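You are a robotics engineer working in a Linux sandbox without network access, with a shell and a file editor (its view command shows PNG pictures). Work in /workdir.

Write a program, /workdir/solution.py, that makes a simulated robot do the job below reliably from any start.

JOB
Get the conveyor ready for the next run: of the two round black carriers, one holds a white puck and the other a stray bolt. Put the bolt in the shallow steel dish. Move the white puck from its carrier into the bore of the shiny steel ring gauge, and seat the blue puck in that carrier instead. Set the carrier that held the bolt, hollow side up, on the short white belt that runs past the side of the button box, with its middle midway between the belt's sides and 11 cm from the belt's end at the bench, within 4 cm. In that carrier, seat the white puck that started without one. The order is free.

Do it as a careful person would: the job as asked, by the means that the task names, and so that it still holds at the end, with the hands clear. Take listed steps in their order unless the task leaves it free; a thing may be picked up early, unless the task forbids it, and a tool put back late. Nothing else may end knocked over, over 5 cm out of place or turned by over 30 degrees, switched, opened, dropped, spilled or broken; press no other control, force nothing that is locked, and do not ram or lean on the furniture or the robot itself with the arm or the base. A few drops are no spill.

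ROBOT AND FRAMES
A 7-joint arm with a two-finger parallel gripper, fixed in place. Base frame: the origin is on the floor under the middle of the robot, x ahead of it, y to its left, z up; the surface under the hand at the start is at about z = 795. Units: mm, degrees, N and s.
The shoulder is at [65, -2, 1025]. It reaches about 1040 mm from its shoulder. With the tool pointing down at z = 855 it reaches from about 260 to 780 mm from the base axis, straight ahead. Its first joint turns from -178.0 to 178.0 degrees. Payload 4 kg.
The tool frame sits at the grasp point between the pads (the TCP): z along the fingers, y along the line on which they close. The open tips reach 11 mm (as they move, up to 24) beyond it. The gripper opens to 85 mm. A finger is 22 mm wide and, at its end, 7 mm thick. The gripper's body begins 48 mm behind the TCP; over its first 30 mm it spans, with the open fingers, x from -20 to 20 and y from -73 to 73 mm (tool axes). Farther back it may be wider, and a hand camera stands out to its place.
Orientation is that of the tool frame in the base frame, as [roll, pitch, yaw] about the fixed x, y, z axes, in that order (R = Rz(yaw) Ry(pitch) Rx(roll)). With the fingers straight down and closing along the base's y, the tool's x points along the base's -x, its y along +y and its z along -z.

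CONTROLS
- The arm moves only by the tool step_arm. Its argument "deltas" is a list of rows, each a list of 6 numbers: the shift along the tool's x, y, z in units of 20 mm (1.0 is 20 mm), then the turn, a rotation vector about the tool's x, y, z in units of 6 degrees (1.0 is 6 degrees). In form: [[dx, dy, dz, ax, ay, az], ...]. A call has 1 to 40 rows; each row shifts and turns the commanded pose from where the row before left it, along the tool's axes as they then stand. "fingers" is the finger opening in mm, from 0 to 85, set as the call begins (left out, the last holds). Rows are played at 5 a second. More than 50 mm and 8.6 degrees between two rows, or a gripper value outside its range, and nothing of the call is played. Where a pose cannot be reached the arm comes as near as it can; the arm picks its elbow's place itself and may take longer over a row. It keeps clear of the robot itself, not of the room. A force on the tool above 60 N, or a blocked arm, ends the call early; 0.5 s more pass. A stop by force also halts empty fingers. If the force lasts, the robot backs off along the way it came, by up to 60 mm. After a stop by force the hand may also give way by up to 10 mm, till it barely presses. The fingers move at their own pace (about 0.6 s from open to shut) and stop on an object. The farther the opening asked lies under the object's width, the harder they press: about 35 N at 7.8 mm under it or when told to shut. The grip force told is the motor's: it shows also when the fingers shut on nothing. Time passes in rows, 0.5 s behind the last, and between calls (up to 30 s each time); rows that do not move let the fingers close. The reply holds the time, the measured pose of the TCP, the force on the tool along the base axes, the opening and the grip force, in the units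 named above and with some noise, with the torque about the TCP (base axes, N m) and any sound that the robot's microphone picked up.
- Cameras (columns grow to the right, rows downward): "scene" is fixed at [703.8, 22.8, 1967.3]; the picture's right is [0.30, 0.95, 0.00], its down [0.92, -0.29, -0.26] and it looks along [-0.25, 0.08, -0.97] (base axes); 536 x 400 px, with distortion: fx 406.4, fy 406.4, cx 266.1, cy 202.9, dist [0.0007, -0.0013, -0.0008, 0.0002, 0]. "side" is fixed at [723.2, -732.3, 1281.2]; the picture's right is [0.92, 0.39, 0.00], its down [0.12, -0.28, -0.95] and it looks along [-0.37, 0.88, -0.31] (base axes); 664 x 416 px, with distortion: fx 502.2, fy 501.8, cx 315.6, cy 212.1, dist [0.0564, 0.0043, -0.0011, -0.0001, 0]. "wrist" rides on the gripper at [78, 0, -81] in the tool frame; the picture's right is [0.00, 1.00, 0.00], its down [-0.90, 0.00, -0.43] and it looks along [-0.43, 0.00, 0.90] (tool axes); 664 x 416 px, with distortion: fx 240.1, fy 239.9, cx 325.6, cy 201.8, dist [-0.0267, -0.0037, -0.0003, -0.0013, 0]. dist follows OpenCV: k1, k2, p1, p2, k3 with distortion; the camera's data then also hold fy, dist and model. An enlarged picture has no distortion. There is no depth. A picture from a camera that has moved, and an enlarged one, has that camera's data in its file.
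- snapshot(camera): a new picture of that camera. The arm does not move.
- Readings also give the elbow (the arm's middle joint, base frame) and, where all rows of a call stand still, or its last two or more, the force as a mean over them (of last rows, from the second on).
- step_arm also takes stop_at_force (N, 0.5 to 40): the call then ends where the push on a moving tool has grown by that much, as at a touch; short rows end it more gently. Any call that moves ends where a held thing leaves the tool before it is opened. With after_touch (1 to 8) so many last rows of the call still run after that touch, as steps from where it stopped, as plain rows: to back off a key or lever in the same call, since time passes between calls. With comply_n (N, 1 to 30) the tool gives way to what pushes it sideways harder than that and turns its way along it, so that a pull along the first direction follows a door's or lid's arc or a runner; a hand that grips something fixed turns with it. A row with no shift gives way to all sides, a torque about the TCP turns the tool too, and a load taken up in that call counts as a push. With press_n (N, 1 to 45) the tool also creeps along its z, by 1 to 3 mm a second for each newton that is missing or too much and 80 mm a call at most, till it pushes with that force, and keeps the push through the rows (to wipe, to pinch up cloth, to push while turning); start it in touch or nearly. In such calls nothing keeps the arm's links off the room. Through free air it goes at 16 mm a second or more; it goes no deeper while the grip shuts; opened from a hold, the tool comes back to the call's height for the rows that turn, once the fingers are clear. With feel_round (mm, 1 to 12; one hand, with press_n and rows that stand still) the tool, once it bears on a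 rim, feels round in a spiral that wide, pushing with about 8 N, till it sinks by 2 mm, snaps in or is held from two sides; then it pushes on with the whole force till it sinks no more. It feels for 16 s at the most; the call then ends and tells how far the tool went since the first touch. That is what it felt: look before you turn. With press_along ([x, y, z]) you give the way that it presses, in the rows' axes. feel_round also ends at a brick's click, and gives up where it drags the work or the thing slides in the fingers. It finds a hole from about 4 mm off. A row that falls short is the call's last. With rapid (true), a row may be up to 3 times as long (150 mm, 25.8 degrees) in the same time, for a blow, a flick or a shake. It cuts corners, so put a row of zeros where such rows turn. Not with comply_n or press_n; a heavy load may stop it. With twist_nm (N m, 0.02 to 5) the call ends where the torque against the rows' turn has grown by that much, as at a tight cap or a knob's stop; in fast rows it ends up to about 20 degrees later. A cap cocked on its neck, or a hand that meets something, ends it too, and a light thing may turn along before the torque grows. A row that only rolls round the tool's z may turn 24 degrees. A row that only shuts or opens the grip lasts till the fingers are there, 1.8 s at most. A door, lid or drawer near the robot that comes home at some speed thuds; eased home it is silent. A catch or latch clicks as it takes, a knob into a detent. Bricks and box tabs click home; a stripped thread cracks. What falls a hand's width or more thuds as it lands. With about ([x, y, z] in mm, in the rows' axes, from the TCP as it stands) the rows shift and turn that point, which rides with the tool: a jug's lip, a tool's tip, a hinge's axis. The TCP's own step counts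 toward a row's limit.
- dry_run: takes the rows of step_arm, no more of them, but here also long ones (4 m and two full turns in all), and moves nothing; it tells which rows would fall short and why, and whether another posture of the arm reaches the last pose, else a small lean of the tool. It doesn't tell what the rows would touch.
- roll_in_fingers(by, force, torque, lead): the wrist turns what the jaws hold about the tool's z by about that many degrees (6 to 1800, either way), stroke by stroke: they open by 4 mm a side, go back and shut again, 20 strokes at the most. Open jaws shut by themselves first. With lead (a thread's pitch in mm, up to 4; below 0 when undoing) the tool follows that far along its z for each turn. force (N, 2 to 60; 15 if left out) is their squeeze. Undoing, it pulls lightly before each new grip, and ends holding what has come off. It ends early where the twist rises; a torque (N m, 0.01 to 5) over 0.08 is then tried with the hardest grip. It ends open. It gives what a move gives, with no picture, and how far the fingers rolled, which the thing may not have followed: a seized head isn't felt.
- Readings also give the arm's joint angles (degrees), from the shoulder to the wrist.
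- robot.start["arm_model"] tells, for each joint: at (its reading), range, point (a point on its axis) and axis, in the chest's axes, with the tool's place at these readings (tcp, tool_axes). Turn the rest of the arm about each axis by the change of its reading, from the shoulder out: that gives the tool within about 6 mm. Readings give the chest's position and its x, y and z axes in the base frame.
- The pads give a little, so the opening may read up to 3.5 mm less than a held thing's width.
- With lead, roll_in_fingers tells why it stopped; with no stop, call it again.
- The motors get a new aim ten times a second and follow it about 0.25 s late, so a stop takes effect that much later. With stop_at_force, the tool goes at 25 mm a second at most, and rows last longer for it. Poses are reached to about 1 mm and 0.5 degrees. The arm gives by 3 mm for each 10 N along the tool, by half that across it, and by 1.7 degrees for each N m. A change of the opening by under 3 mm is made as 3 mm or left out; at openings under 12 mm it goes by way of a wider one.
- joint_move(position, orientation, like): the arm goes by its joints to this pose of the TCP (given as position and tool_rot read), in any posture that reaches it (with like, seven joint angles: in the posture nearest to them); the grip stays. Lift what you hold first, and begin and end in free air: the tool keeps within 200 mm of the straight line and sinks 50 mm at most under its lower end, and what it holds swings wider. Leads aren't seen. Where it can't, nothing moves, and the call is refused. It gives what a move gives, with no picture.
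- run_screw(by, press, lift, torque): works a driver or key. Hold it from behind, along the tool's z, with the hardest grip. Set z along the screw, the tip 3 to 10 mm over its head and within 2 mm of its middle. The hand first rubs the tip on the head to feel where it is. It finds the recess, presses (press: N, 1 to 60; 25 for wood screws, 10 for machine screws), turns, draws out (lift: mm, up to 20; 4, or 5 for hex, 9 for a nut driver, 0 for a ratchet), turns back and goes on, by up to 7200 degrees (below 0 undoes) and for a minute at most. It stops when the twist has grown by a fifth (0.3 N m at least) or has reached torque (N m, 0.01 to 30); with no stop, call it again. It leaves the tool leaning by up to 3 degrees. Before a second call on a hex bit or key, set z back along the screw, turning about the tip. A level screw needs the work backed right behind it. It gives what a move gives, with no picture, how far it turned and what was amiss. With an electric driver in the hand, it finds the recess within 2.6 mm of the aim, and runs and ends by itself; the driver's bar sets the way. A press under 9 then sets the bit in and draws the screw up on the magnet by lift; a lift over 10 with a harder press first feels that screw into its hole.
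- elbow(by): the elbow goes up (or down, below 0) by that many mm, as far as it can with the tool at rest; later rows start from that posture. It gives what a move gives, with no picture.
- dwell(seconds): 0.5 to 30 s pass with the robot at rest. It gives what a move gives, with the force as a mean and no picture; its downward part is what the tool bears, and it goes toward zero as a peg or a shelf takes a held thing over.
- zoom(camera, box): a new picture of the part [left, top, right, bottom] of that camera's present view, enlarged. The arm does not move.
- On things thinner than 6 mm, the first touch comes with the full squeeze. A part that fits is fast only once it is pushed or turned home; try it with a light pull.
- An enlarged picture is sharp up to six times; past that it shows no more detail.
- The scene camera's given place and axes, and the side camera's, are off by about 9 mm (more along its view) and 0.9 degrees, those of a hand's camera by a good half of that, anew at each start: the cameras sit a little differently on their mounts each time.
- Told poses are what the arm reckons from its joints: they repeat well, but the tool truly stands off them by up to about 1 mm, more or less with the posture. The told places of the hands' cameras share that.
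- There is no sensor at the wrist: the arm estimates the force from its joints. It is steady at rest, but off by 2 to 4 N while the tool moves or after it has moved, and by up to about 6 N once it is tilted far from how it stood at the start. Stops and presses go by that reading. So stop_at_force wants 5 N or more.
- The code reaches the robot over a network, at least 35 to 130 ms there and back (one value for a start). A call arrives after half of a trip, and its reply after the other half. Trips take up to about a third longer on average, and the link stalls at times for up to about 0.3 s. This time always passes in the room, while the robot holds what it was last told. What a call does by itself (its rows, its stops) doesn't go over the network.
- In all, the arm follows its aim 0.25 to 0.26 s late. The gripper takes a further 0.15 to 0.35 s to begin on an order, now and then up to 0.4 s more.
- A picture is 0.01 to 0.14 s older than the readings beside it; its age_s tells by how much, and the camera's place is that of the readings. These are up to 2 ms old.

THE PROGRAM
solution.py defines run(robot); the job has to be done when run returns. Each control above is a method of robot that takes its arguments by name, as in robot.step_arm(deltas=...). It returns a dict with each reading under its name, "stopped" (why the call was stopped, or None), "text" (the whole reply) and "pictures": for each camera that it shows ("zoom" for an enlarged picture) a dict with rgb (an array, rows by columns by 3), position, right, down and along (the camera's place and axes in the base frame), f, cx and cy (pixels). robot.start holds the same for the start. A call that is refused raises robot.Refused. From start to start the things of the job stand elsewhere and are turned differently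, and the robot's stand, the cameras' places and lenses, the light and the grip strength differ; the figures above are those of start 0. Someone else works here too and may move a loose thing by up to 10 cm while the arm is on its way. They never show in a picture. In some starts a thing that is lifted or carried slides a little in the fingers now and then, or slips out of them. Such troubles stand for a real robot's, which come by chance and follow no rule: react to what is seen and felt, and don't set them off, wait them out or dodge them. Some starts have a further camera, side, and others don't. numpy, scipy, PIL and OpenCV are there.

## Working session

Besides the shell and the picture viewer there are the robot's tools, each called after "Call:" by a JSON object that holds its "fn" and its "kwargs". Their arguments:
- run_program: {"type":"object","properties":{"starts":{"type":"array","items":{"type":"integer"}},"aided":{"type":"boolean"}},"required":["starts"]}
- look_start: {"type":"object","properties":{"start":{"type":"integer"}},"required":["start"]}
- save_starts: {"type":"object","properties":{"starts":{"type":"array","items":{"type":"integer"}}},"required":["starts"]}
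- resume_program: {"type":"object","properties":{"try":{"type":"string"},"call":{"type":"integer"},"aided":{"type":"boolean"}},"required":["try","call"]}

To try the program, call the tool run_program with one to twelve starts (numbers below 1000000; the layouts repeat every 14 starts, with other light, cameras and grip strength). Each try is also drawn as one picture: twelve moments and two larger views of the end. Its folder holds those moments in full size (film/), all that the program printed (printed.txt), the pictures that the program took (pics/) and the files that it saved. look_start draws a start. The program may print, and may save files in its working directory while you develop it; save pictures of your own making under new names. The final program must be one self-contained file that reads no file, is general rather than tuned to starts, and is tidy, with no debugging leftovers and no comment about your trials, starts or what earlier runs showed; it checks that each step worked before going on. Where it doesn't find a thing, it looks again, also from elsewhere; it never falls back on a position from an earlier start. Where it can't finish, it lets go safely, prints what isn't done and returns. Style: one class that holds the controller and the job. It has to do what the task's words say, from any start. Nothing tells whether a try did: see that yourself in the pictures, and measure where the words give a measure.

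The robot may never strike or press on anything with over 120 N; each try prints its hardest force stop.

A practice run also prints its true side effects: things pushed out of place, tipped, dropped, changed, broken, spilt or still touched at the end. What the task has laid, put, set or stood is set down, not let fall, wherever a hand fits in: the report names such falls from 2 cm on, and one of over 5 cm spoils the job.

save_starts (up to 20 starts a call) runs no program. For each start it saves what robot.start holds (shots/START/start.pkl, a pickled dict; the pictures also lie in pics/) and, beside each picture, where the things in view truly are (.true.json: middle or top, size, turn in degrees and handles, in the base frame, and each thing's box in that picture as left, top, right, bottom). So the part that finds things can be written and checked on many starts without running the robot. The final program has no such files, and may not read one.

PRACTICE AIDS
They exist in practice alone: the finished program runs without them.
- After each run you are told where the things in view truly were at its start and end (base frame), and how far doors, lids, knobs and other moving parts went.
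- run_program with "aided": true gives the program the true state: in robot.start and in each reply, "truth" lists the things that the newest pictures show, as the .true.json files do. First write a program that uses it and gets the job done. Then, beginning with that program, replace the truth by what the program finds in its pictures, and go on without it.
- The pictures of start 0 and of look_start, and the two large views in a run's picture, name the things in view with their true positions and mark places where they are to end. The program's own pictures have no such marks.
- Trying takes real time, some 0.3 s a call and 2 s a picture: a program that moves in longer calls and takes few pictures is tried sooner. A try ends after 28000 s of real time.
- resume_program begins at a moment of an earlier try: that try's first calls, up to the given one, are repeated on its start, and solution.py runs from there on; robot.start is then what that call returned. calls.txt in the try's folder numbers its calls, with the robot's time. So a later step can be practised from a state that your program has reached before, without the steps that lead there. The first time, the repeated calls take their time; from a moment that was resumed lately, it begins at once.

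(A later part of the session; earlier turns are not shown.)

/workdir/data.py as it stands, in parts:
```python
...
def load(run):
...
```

View /workdir/runs/026_start143/film.png

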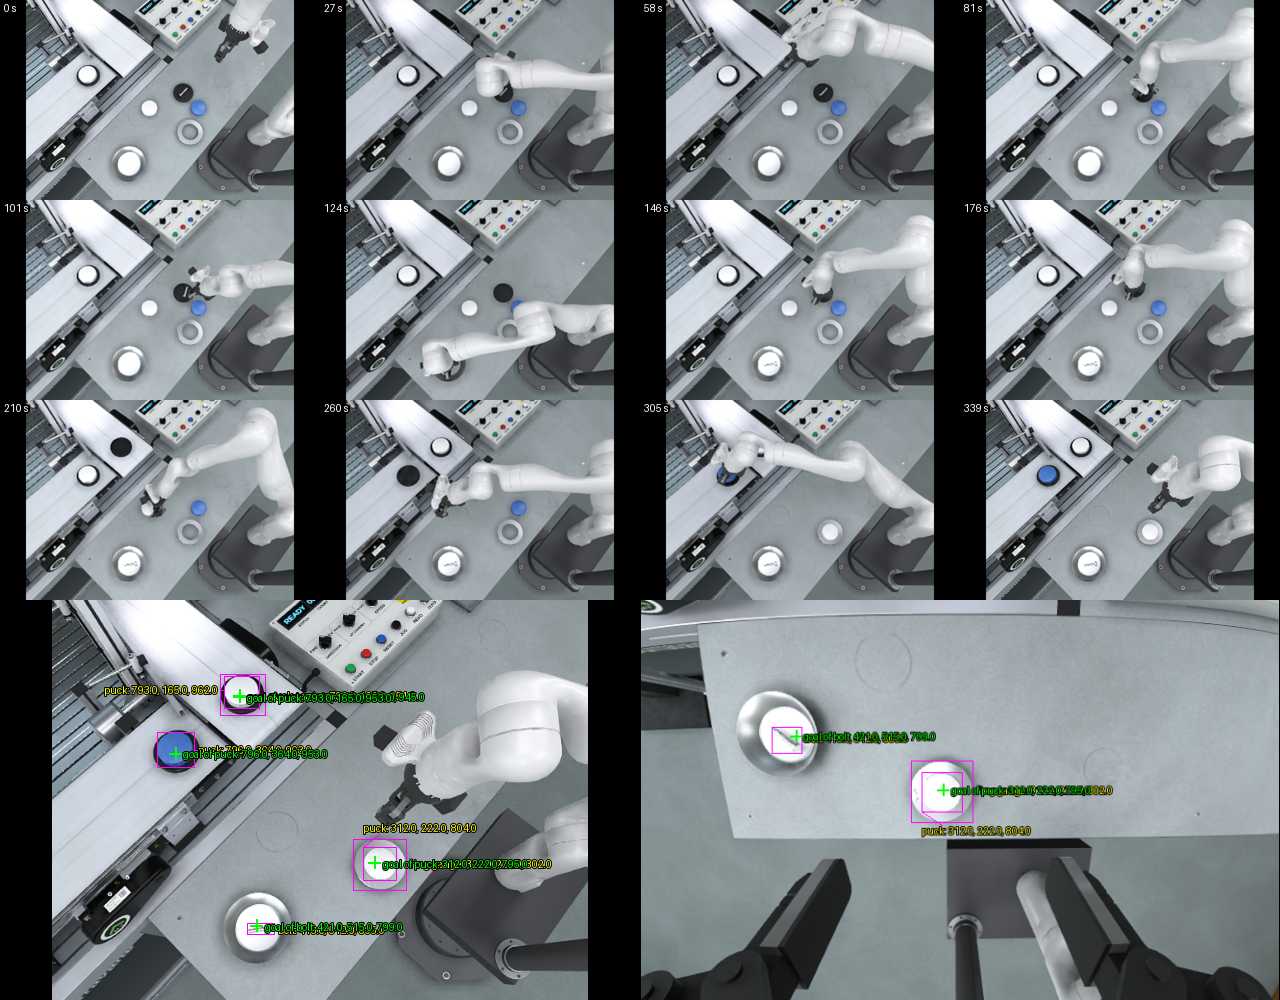

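View /workdir/runs/026_start147/film.png

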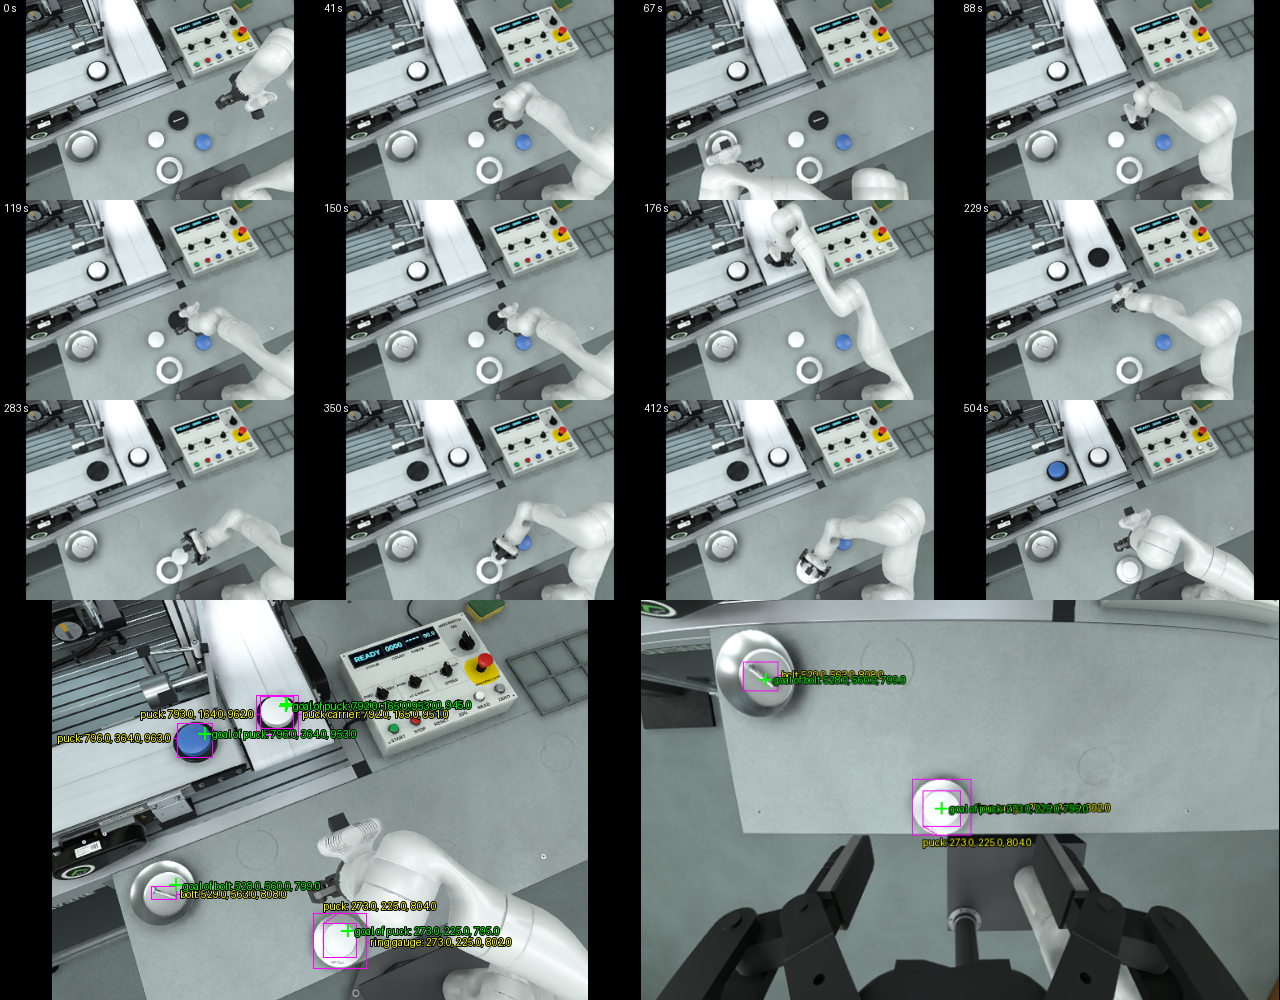

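```bash
cd /workdir && wc -l runs/026_start143/calls.txt && head -3 runs/026_start143/calls.txt | cut -c1-300 && cut -c1-170 runs/026_start143/calls.txt | tail -150; ls runs/026_start143/film runs/026_start143/pics | head -150
```

```text
240 runs/026_start143/calls.txt
1 10.0 s joint_move
2 10.1 s snapshot
3 12.8 s joint_move
91 151.4 s step_arm
92 152.9 s step_arm
93 153.7 s step_arm
94 155.4 s joint_move
95 155.4 s snapshot
96 160.5 s joint_move
97 160.5 s zoom
98 161.3 s step_arm
99 166.3 s joint_move
100 166.4 s zoom
101 167.8 s step_arm
102 169.1 s step_arm
103 170.3 s step_arm
104 172.5 s step_arm
105 173.2 s step_arm
106 174.6 s step_arm
107 175.7 s step_arm
108 176.7 s step_arm
109 181.5 s joint_move
110 183.2 s step_arm
111 185.6 s step_arm
112 187.2 s step_arm
113 189.5 s step_arm
114 190.9 s step_arm
115 192.0 s step_arm
116 193.6 s step_arm
117 198.3 s joint_move
118 198.3 s zoom
119 199.1 s step_arm
120 203.5 s joint_move
121 205.0 s step_arm
122 205.1 s zoom
123 206.1 s step_arm
124 207.9 s step_arm
125 207.9 s zoom
126 209.6 s step_arm
127 210.8 s step_arm
128 211.8 s step_arm
129 215.4 s joint_move
130 217.1 s step_arm
131 219.0 s step_arm
132 219.1 s zoom
133 219.2 s zoom
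134 220.5 s step_arm
135 221.9 s step_arm
136 221.9 s zoom
137 222.8 s step_arm
138 222.9 s zoom
139 224.2 s step_arm
140 225.8 s joint_move
141 225.9 s zoom
142 225.9 s zoom
143 227.2 s step_arm
144 228.5 s step_arm
145 228.6 s zoom
146 229.5 s step_arm
147 229.6 s zoom
148 230.9 s step_arm
149 232.6 s joint_move
150 232.6 s zoom
151 232.7 s zoom
152 233.9 s step_arm
153 235.2 s step_arm
154 235.3 s zoom
155 236.1 s step_arm
156 236.2 s zoom
157 237.5 s step_arm
158 239.1 s joint_move
159 239.2 s zoom
160 239.3 s zoom
161 240.5 s step_arm
162 241.8 s step_arm
163 241.9 s zoom
164 242.8 s step_arm
165 242.8 s zoom
166 245.4 s step_arm
167 246.5 s step_arm
168 247.7 s step_arm
169 248.7 s joint_move
170 248.7 s zoom
171 248.8 s zoom
172 249.7 s step_arm
173 251.3 s joint_move
174 251.4 s zoom
175 252.4 s step_arm
176 254.1 s step_arm
177 254.2 s zoom
178 256.2 s step_arm
179 257.4 s step_arm
180 259.8 s step_arm
181 261.5 s step_arm
182 268.9 s joint_move
183 270.2 s step_arm
184 270.3 s zoom
185 270.4 s zoom
186 271.6 s step_arm
187 272.9 s step_arm
188 273.0 s zoom
189 274.1 s step_arm
190 274.1 s zoom
191 275.0 s step_arm
192 275.1 s zoom
193 277.8 s step_arm
194 278.9 s step_arm
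195 280.1 s step_arm
196 281.6 s joint_move
197 281.6 s zoom
198 281.7 s zoom
199 282.5 s step_arm
200 284.3 s joint_move
201 284.4 s zoom
202 285.5 s step_arm
203 287.3 s step_arm
204 287.3 s zoom
205 289.0 s step_arm
206 290.2 s step_arm
207 291.5 s step_arm
208 296.7 s joint_move
209 298.4 s step_arm
210 300.4 s step_arm
211 300.4 s zoom
212 300.5 s zoom
213 302.5 s step_arm
214 304.6 s step_arm
215 304.7 s zoom
216 305.7 s step_arm
217 305.7 s zoom
218 308.6 s step_arm
219 309.9 s step_arm
220 311.0 s step_arm
221 312.5 s joint_move
222 312.6 s zoom
223 312.7 s zoom
224 313.5 s step_arm
225 317.0 s joint_move
226 317.1 s zoom
227 317.2 s zoom
228 318.2 s step_arm
229 321.2 s joint_move
230 321.3 s zoom
231 322.1 s joint_move
232 322.2 s zoom
233 322.3 s zoom
234 329.2 s joint_move
235 329.3 s zoom
236 329.4 s zoom
237 336.1 s joint_move
238 336.1 s zoom
239 336.2 s zoom
240 339.4 s joint_move
runs/026_start143/film:
00_0s.png
01_27s.png
02_58s.png
03_81s.png
04_101s.png
05_124s.png
06_146s.png
07_176s.png
08_210s.png
09_260s.png
10_305s.png
11_339s.png

runs/026_start143/pics:
000_scene.json
000_scene.png
000_side.json
000_side.png
000_wrist.json
000_wrist.png
003_wrist.json
003_wrist.png
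005_wrist.json
005_wrist.png
008_wrist.json
008_wrist.png
010_wrist.json
010_wrist.png
013_zoom.json
013_zoom.png
015_zoom.json
015_zoom.png
017_zoom.json
017_zoom.png
019_zoom.json
019_zoom.png
022_zoom.json
022_zoom.png
025_zoom.json
025_zoom.png
027_zoom.json
027_zoom.png
030_wrist.json
030_wrist.png
032_wrist.json
032_wrist.png
034_wrist.json
034_wrist.png
037_wrist.json
037_wrist.png
039_wrist.json
039_wrist.png
043_zoom.json
043_zoom.png
044_zoom.json
044_zoom.png
046_zoom.json
046_zoom.png
062_zoom.json
062_zoom.png
064_zoom.json
064_zoom.png
065_zoom.json
065_zoom.png
066_zoom.json
066_zoom.png
081_zoom.json
081_zoom.png
094_zoom.json
094_zoom.png
095_zoom.json
095_zoom.png
099_zoom.json
099_zoom.png
115_wrist.json
115_wrist.png
117_zoom.json
117_zoom.png
121_zoom.json
121_zoom.png
142_zoom.json
142_zoom.png
146_zoom.json
146_zoom.png
149_zoom.json
149_zoom.png
157_zoom.json
157_zoom.png
158_zoom.json
158_zoom.png
162_zoom.json
162_zoom.png
164_zoom.json
164_zoom.png
167_zoom.json
167_zoom.png
168_zoom.json
168_zoom.png
171_zoom.json
171_zoom.png
173_zoom.json
173_zoom.png
176_zoom.json
176_zoom.png
177_zoom.json
177_zoom.png
181_zoom.json
181_zoom.png
183_zoom.json
183_zoom.png
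186_zoom.json
186_zoom.png
187_zoom.json
187_zoom.png
190_zoom.json
190_zoom.png
192_zoom.json
192_zoom.png
198_zoom.json
198_zoom.png
199_zoom.json
199_zoom.png
202_zoom.json
202_zoom.png
205_zoom.json
205_zoom.png
213_zoom.json
213_zoom.png
214_zoom.json
214_zoom.png
217_zoom.json
217_zoom.png
220_zoom.json
220_zoom.png
222_zoom.json
222_zoom.png
227_zoom.json
227_zoom.png
228_zoom.json
228_zoom.png
231_zoom.json
231_zoom.png
234_zoom.json
234_zoom.png
242_zoom.json
242_zoom.png
243_zoom.json
243_zoom.png
247_zoom.json
```

```bash
cd /workdir && grep -n "cannot line" solution.py && sed -n '/def seat/,/^    def [a-z_]*(/p' solution.py | head -120; sed -n '1340,1454p' solution.py
```

```text
1238:                raise Mishap(f"cannot line the puck up with the {target}")
    def seat_puck(self, target, floor):
        """Lower the held puck into a carrier or the ring, whose floor lies this far above its foot."""
        self.line_up(target)
        thing = self.things[target]
        rim = SHAPES[thing["shape"]][1]

        def depth():
            return thing["at"][2] + rim - self.load_place()["at"][2]

        self.move(self.shifted(self.pose, (floor - rim + depth() - 4) * UP), speed=8, touch=6)
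        if thing["shape"] == "ring" and depth() < 3:
            self.press(10, feel_round=2.5)
            if depth() < 3:
                self.rise(30)
                self.put_aside()
                raise Mishap(f"the puck stays on the rim of the {target}")
        self.release()

    def push_on(self, poses_for, opening, force, shift=np.zeros(3)):
        return np.linalg.norm(at - self.belt_goal()) < 20

    def puck_into(self, name, target, floor):
        if not self.held:
            self.pick_puck(name, target, 6.0 if target == "ring gauge" else 1.5)
        self.seat_puck(target, floor)

    def puck_in(self, name, target, floor):
        """Whether a puck lies on the floor of the target; one that sticks is pushed home."""
        for pushed in (False, True):
            at = self.look_down_on(name, 210)
            thing = self.things[target]
            picture = self.close_up(at, SHAPES[thing["shape"]][0] + 12)
            around = dict(thing, at=np.array([*at[:2], thing["at"][2]]))
            seen = self.fit_outline(picture, around, 4.0)
            if seen["support"] < 0.55:
                return False
            thing.update(seen, lost=False)
            offset = at - seen["at"] - floor * UP
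            if np.linalg.norm(offset[:2]) > 2.3:
                return False
            if offset[2] < 2.5 or pushed:
                return offset[2] < 2.5
            self.press_home(name)

    # ------------------------------------------------------------------ the job

    def back_off(self):
        """Rise clear of whatever was met; fingers that hold no load are opened first."""
        try:
            if not self.held and self.reading["grasp_force"] > 5 and self.reading["gripper_width"] > 3:
                self.set_fingers(min(OPEN, self.reading["gripper_width"] + 14))
            self.rise(35)
        except (Mishap, self.robot.Refused):
            self.pose = self.measured_pose()

    def persist(self, step, tries=3):
        """Repeat a step till it returns anything but False, backing off after each mishap."""
        while tries > 0:
            tries -= 1
            try:
                if step() is not False:
                    return True
            except (Mishap, self.robot.Refused) as trouble:
                print(f"Trouble: {trouble}.")
                tries -= 4 * isinstance(trouble, Impasse)
                self.back_off()
        return False

    def let_go(self):
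        """Put down what the hand still holds."""
        if self.held:
            self.persist(lambda: self.held and self.put_aside())

    def accomplish(self, name, do, check):
        """Work on one part of the job till it is seen to be done; tell whether it is."""
        def step():
            if not self.held and self.things[name].get("handled") and check():
                return True
            self.worked = True
            do()
            return False

        done = self.persist(step, 14)
        self.let_go()
        return done

    def prepare(self):
        """Find everything, calibrate the camera and then place everything anew."""
        steps = (self.survey_bench, self.survey_conveyor, self.calibrate,
                 self.survey_conveyor, self.measure_belt, self.survey_bench)
        if not all(self.persist(step, 6) for step in steps):
            return False
        self.things["bolt"] = {"shape": "bolt", "look": "bolt",
                               "at": self.things["bolt carrier"]["at"] + POCKET_FLOOR * UP}
        return True

    def vacated(self, carrier, name):
        """Whether a thing has been taken out of the carrier that held it."""
        thing = self.things[name]
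        apart = np.linalg.norm((thing["at"] - self.things[carrier]["at"])[:2])
        return thing.get("handled") and (thing.get("lost") or apart > 60)

    def run(self):
        def puck_part(name, target, floor, ready):
            return (name, target, ready, lambda: self.puck_into(name, target, floor),
                    lambda: self.puck_in(name, target, floor))

        # What is to go where, when that can begin, and how it is done and checked.
        parts = [("bolt", "dish", lambda: True, self.bolt_to_dish, self.bolt_in_dish),
                 ("bolt carrier", "short belt", lambda: self.vacated("bolt carrier", "bolt"),
                  self.carrier_to_belt, self.carrier_on_belt),
                 puck_part("loose white puck", "bolt carrier", POCKET_FLOOR, lambda: done["bolt carrier"]),
                 puck_part("carried white puck", "ring gauge", 0.0, lambda: True),
                 puck_part("blue puck", "belt carrier", POCKET_FLOOR,
                           lambda: self.vacated("belt carrier", "carried white puck"))]
        done = {name: False for name, *_ in parts}
        if self.prepare():
            for _ in range(3):      # a round that finds nothing to do is the final check
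                self.worked = False
                for name, _, ready, do, check in parts:
                    done[name] = not self.held and ready() and self.accomplish(name, do, check)
                if not self.worked:
                    break
        eye, tilt = self.bench_views()[0]
        self.persist(lambda: self.travel(self.look_pose(eye, 0.0, tilt)))
        for name, place, *_ in parts:
            if not done[name]:
                print(f"Not done: the {name} is not in its place, the {place}.")
        if all(done.values()):
            print("The conveyor is ready.")


def run(robot):
    ConveyorJob(robot).run()
```

```bash
cd /workdir && python3 -c "
from PIL import Image
a=[Image.open('runs/026_start143/film/'+n).convert('RGB') for n in ('08_210s.png','09_260s.png','10_305s.png')]
w=sum(i.width for i in a); h=max(i.height for i in a)
o=Image.new('RGB',(w,h)); x=0
for i in a: o.paste(i,(x,0)); x+=i.width
o.save('my/check143.png'); print(o.size)
"
python3 - <<'E'
import json,glob,os
for f in sorted(glob.glob('/workdir/runs/026_start143/pics/*_zoom.json'))[20:]:
    d=json.load(open(f)); print(os.path.basename(f), [round(v) for v in d.get('position',[0,0,0])])
E
```

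```text
(1920, 400)
142_zoom.json [793, 165, 1161]
146_zoom.json [531, 264, 980]
149_zoom.json [542, 290, 924]
157_zoom.json [753, 151, 1112]
158_zoom.json [753, 151, 1112]
162_zoom.json [820, 175, 1092]
164_zoom.json [819, 174, 1093]
167_zoom.json [753, 150, 1113]
168_zoom.json [753, 150, 1113]
171_zoom.json [820, 174, 1092]
173_zoom.json [819, 174, 1093]
176_zoom.json [752, 158, 1113]
177_zoom.json [752, 158, 1113]
181_zoom.json [821, 170, 1092]
183_zoom.json [820, 170, 1094]
186_zoom.json [752, 158, 1113]
187_zoom.json [752, 158, 1113]
190_zoom.json [821, 170, 1093]
192_zoom.json [821, 170, 1098]
198_zoom.json [793, 166, 1164]
199_zoom.json [793, 166, 1164]
202_zoom.json [795, 364, 1138]
205_zoom.json [816, 375, 1089]
213_zoom.json [272, 246, 969]
214_zoom.json [272, 246, 969]
217_zoom.json [334, 211, 950]
220_zoom.json [332, 212, 950]
222_zoom.json [332, 212, 950]
227_zoom.json [311, 224, 1014]
228_zoom.json [311, 224, 1014]
231_zoom.json [356, 103, 981]
234_zoom.json [369, 82, 924]
242_zoom.json [753, 349, 1112]
243_zoom.json [753, 349, 1113]
247_zoom.json [818, 371, 1098]
249_zoom.json [819, 372, 1098]
254_zoom.json [796, 364, 1165]
255_zoom.json [796, 364, 1165]
258_zoom.json [420, 515, 1036]
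259_zoom.json [420, 515, 1036]
263_zoom.json [793, 166, 1156]
265_zoom.json [793, 166, 1164]
266_zoom.json [793, 166, 1164]
268_zoom.json [313, 224, 1007]
269_zoom.json [313, 224, 1007]
271_zoom.json [796, 364, 1164]
272_zoom.json [796, 364, 1164]
```

View /workdir/my/check143.png

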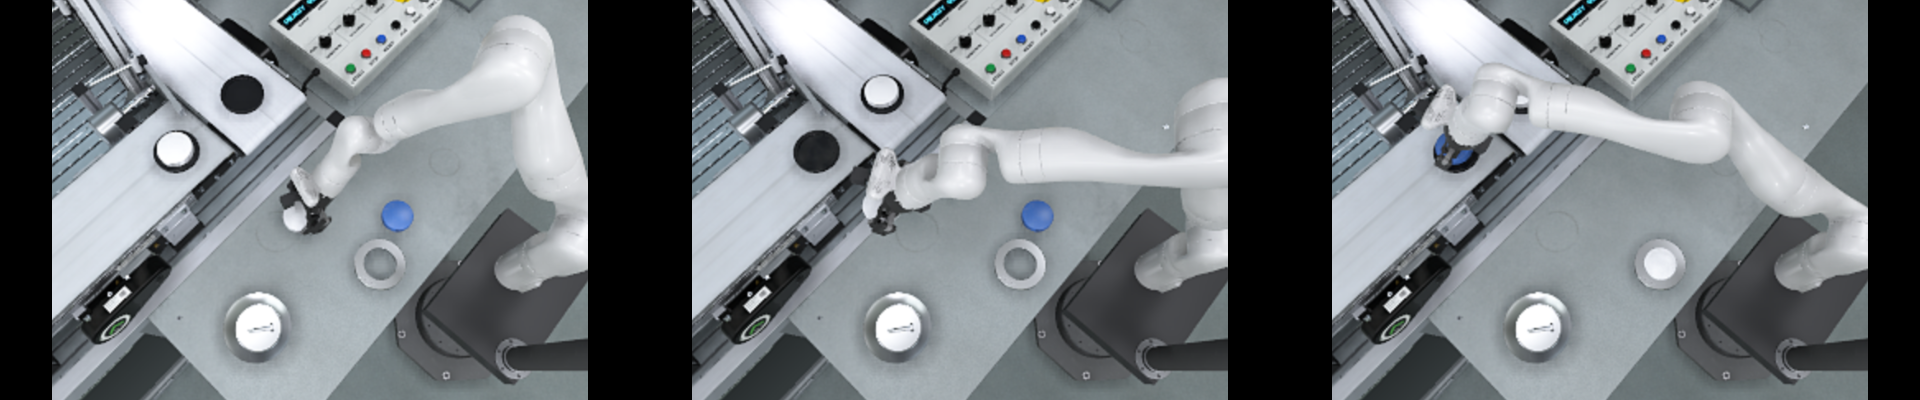

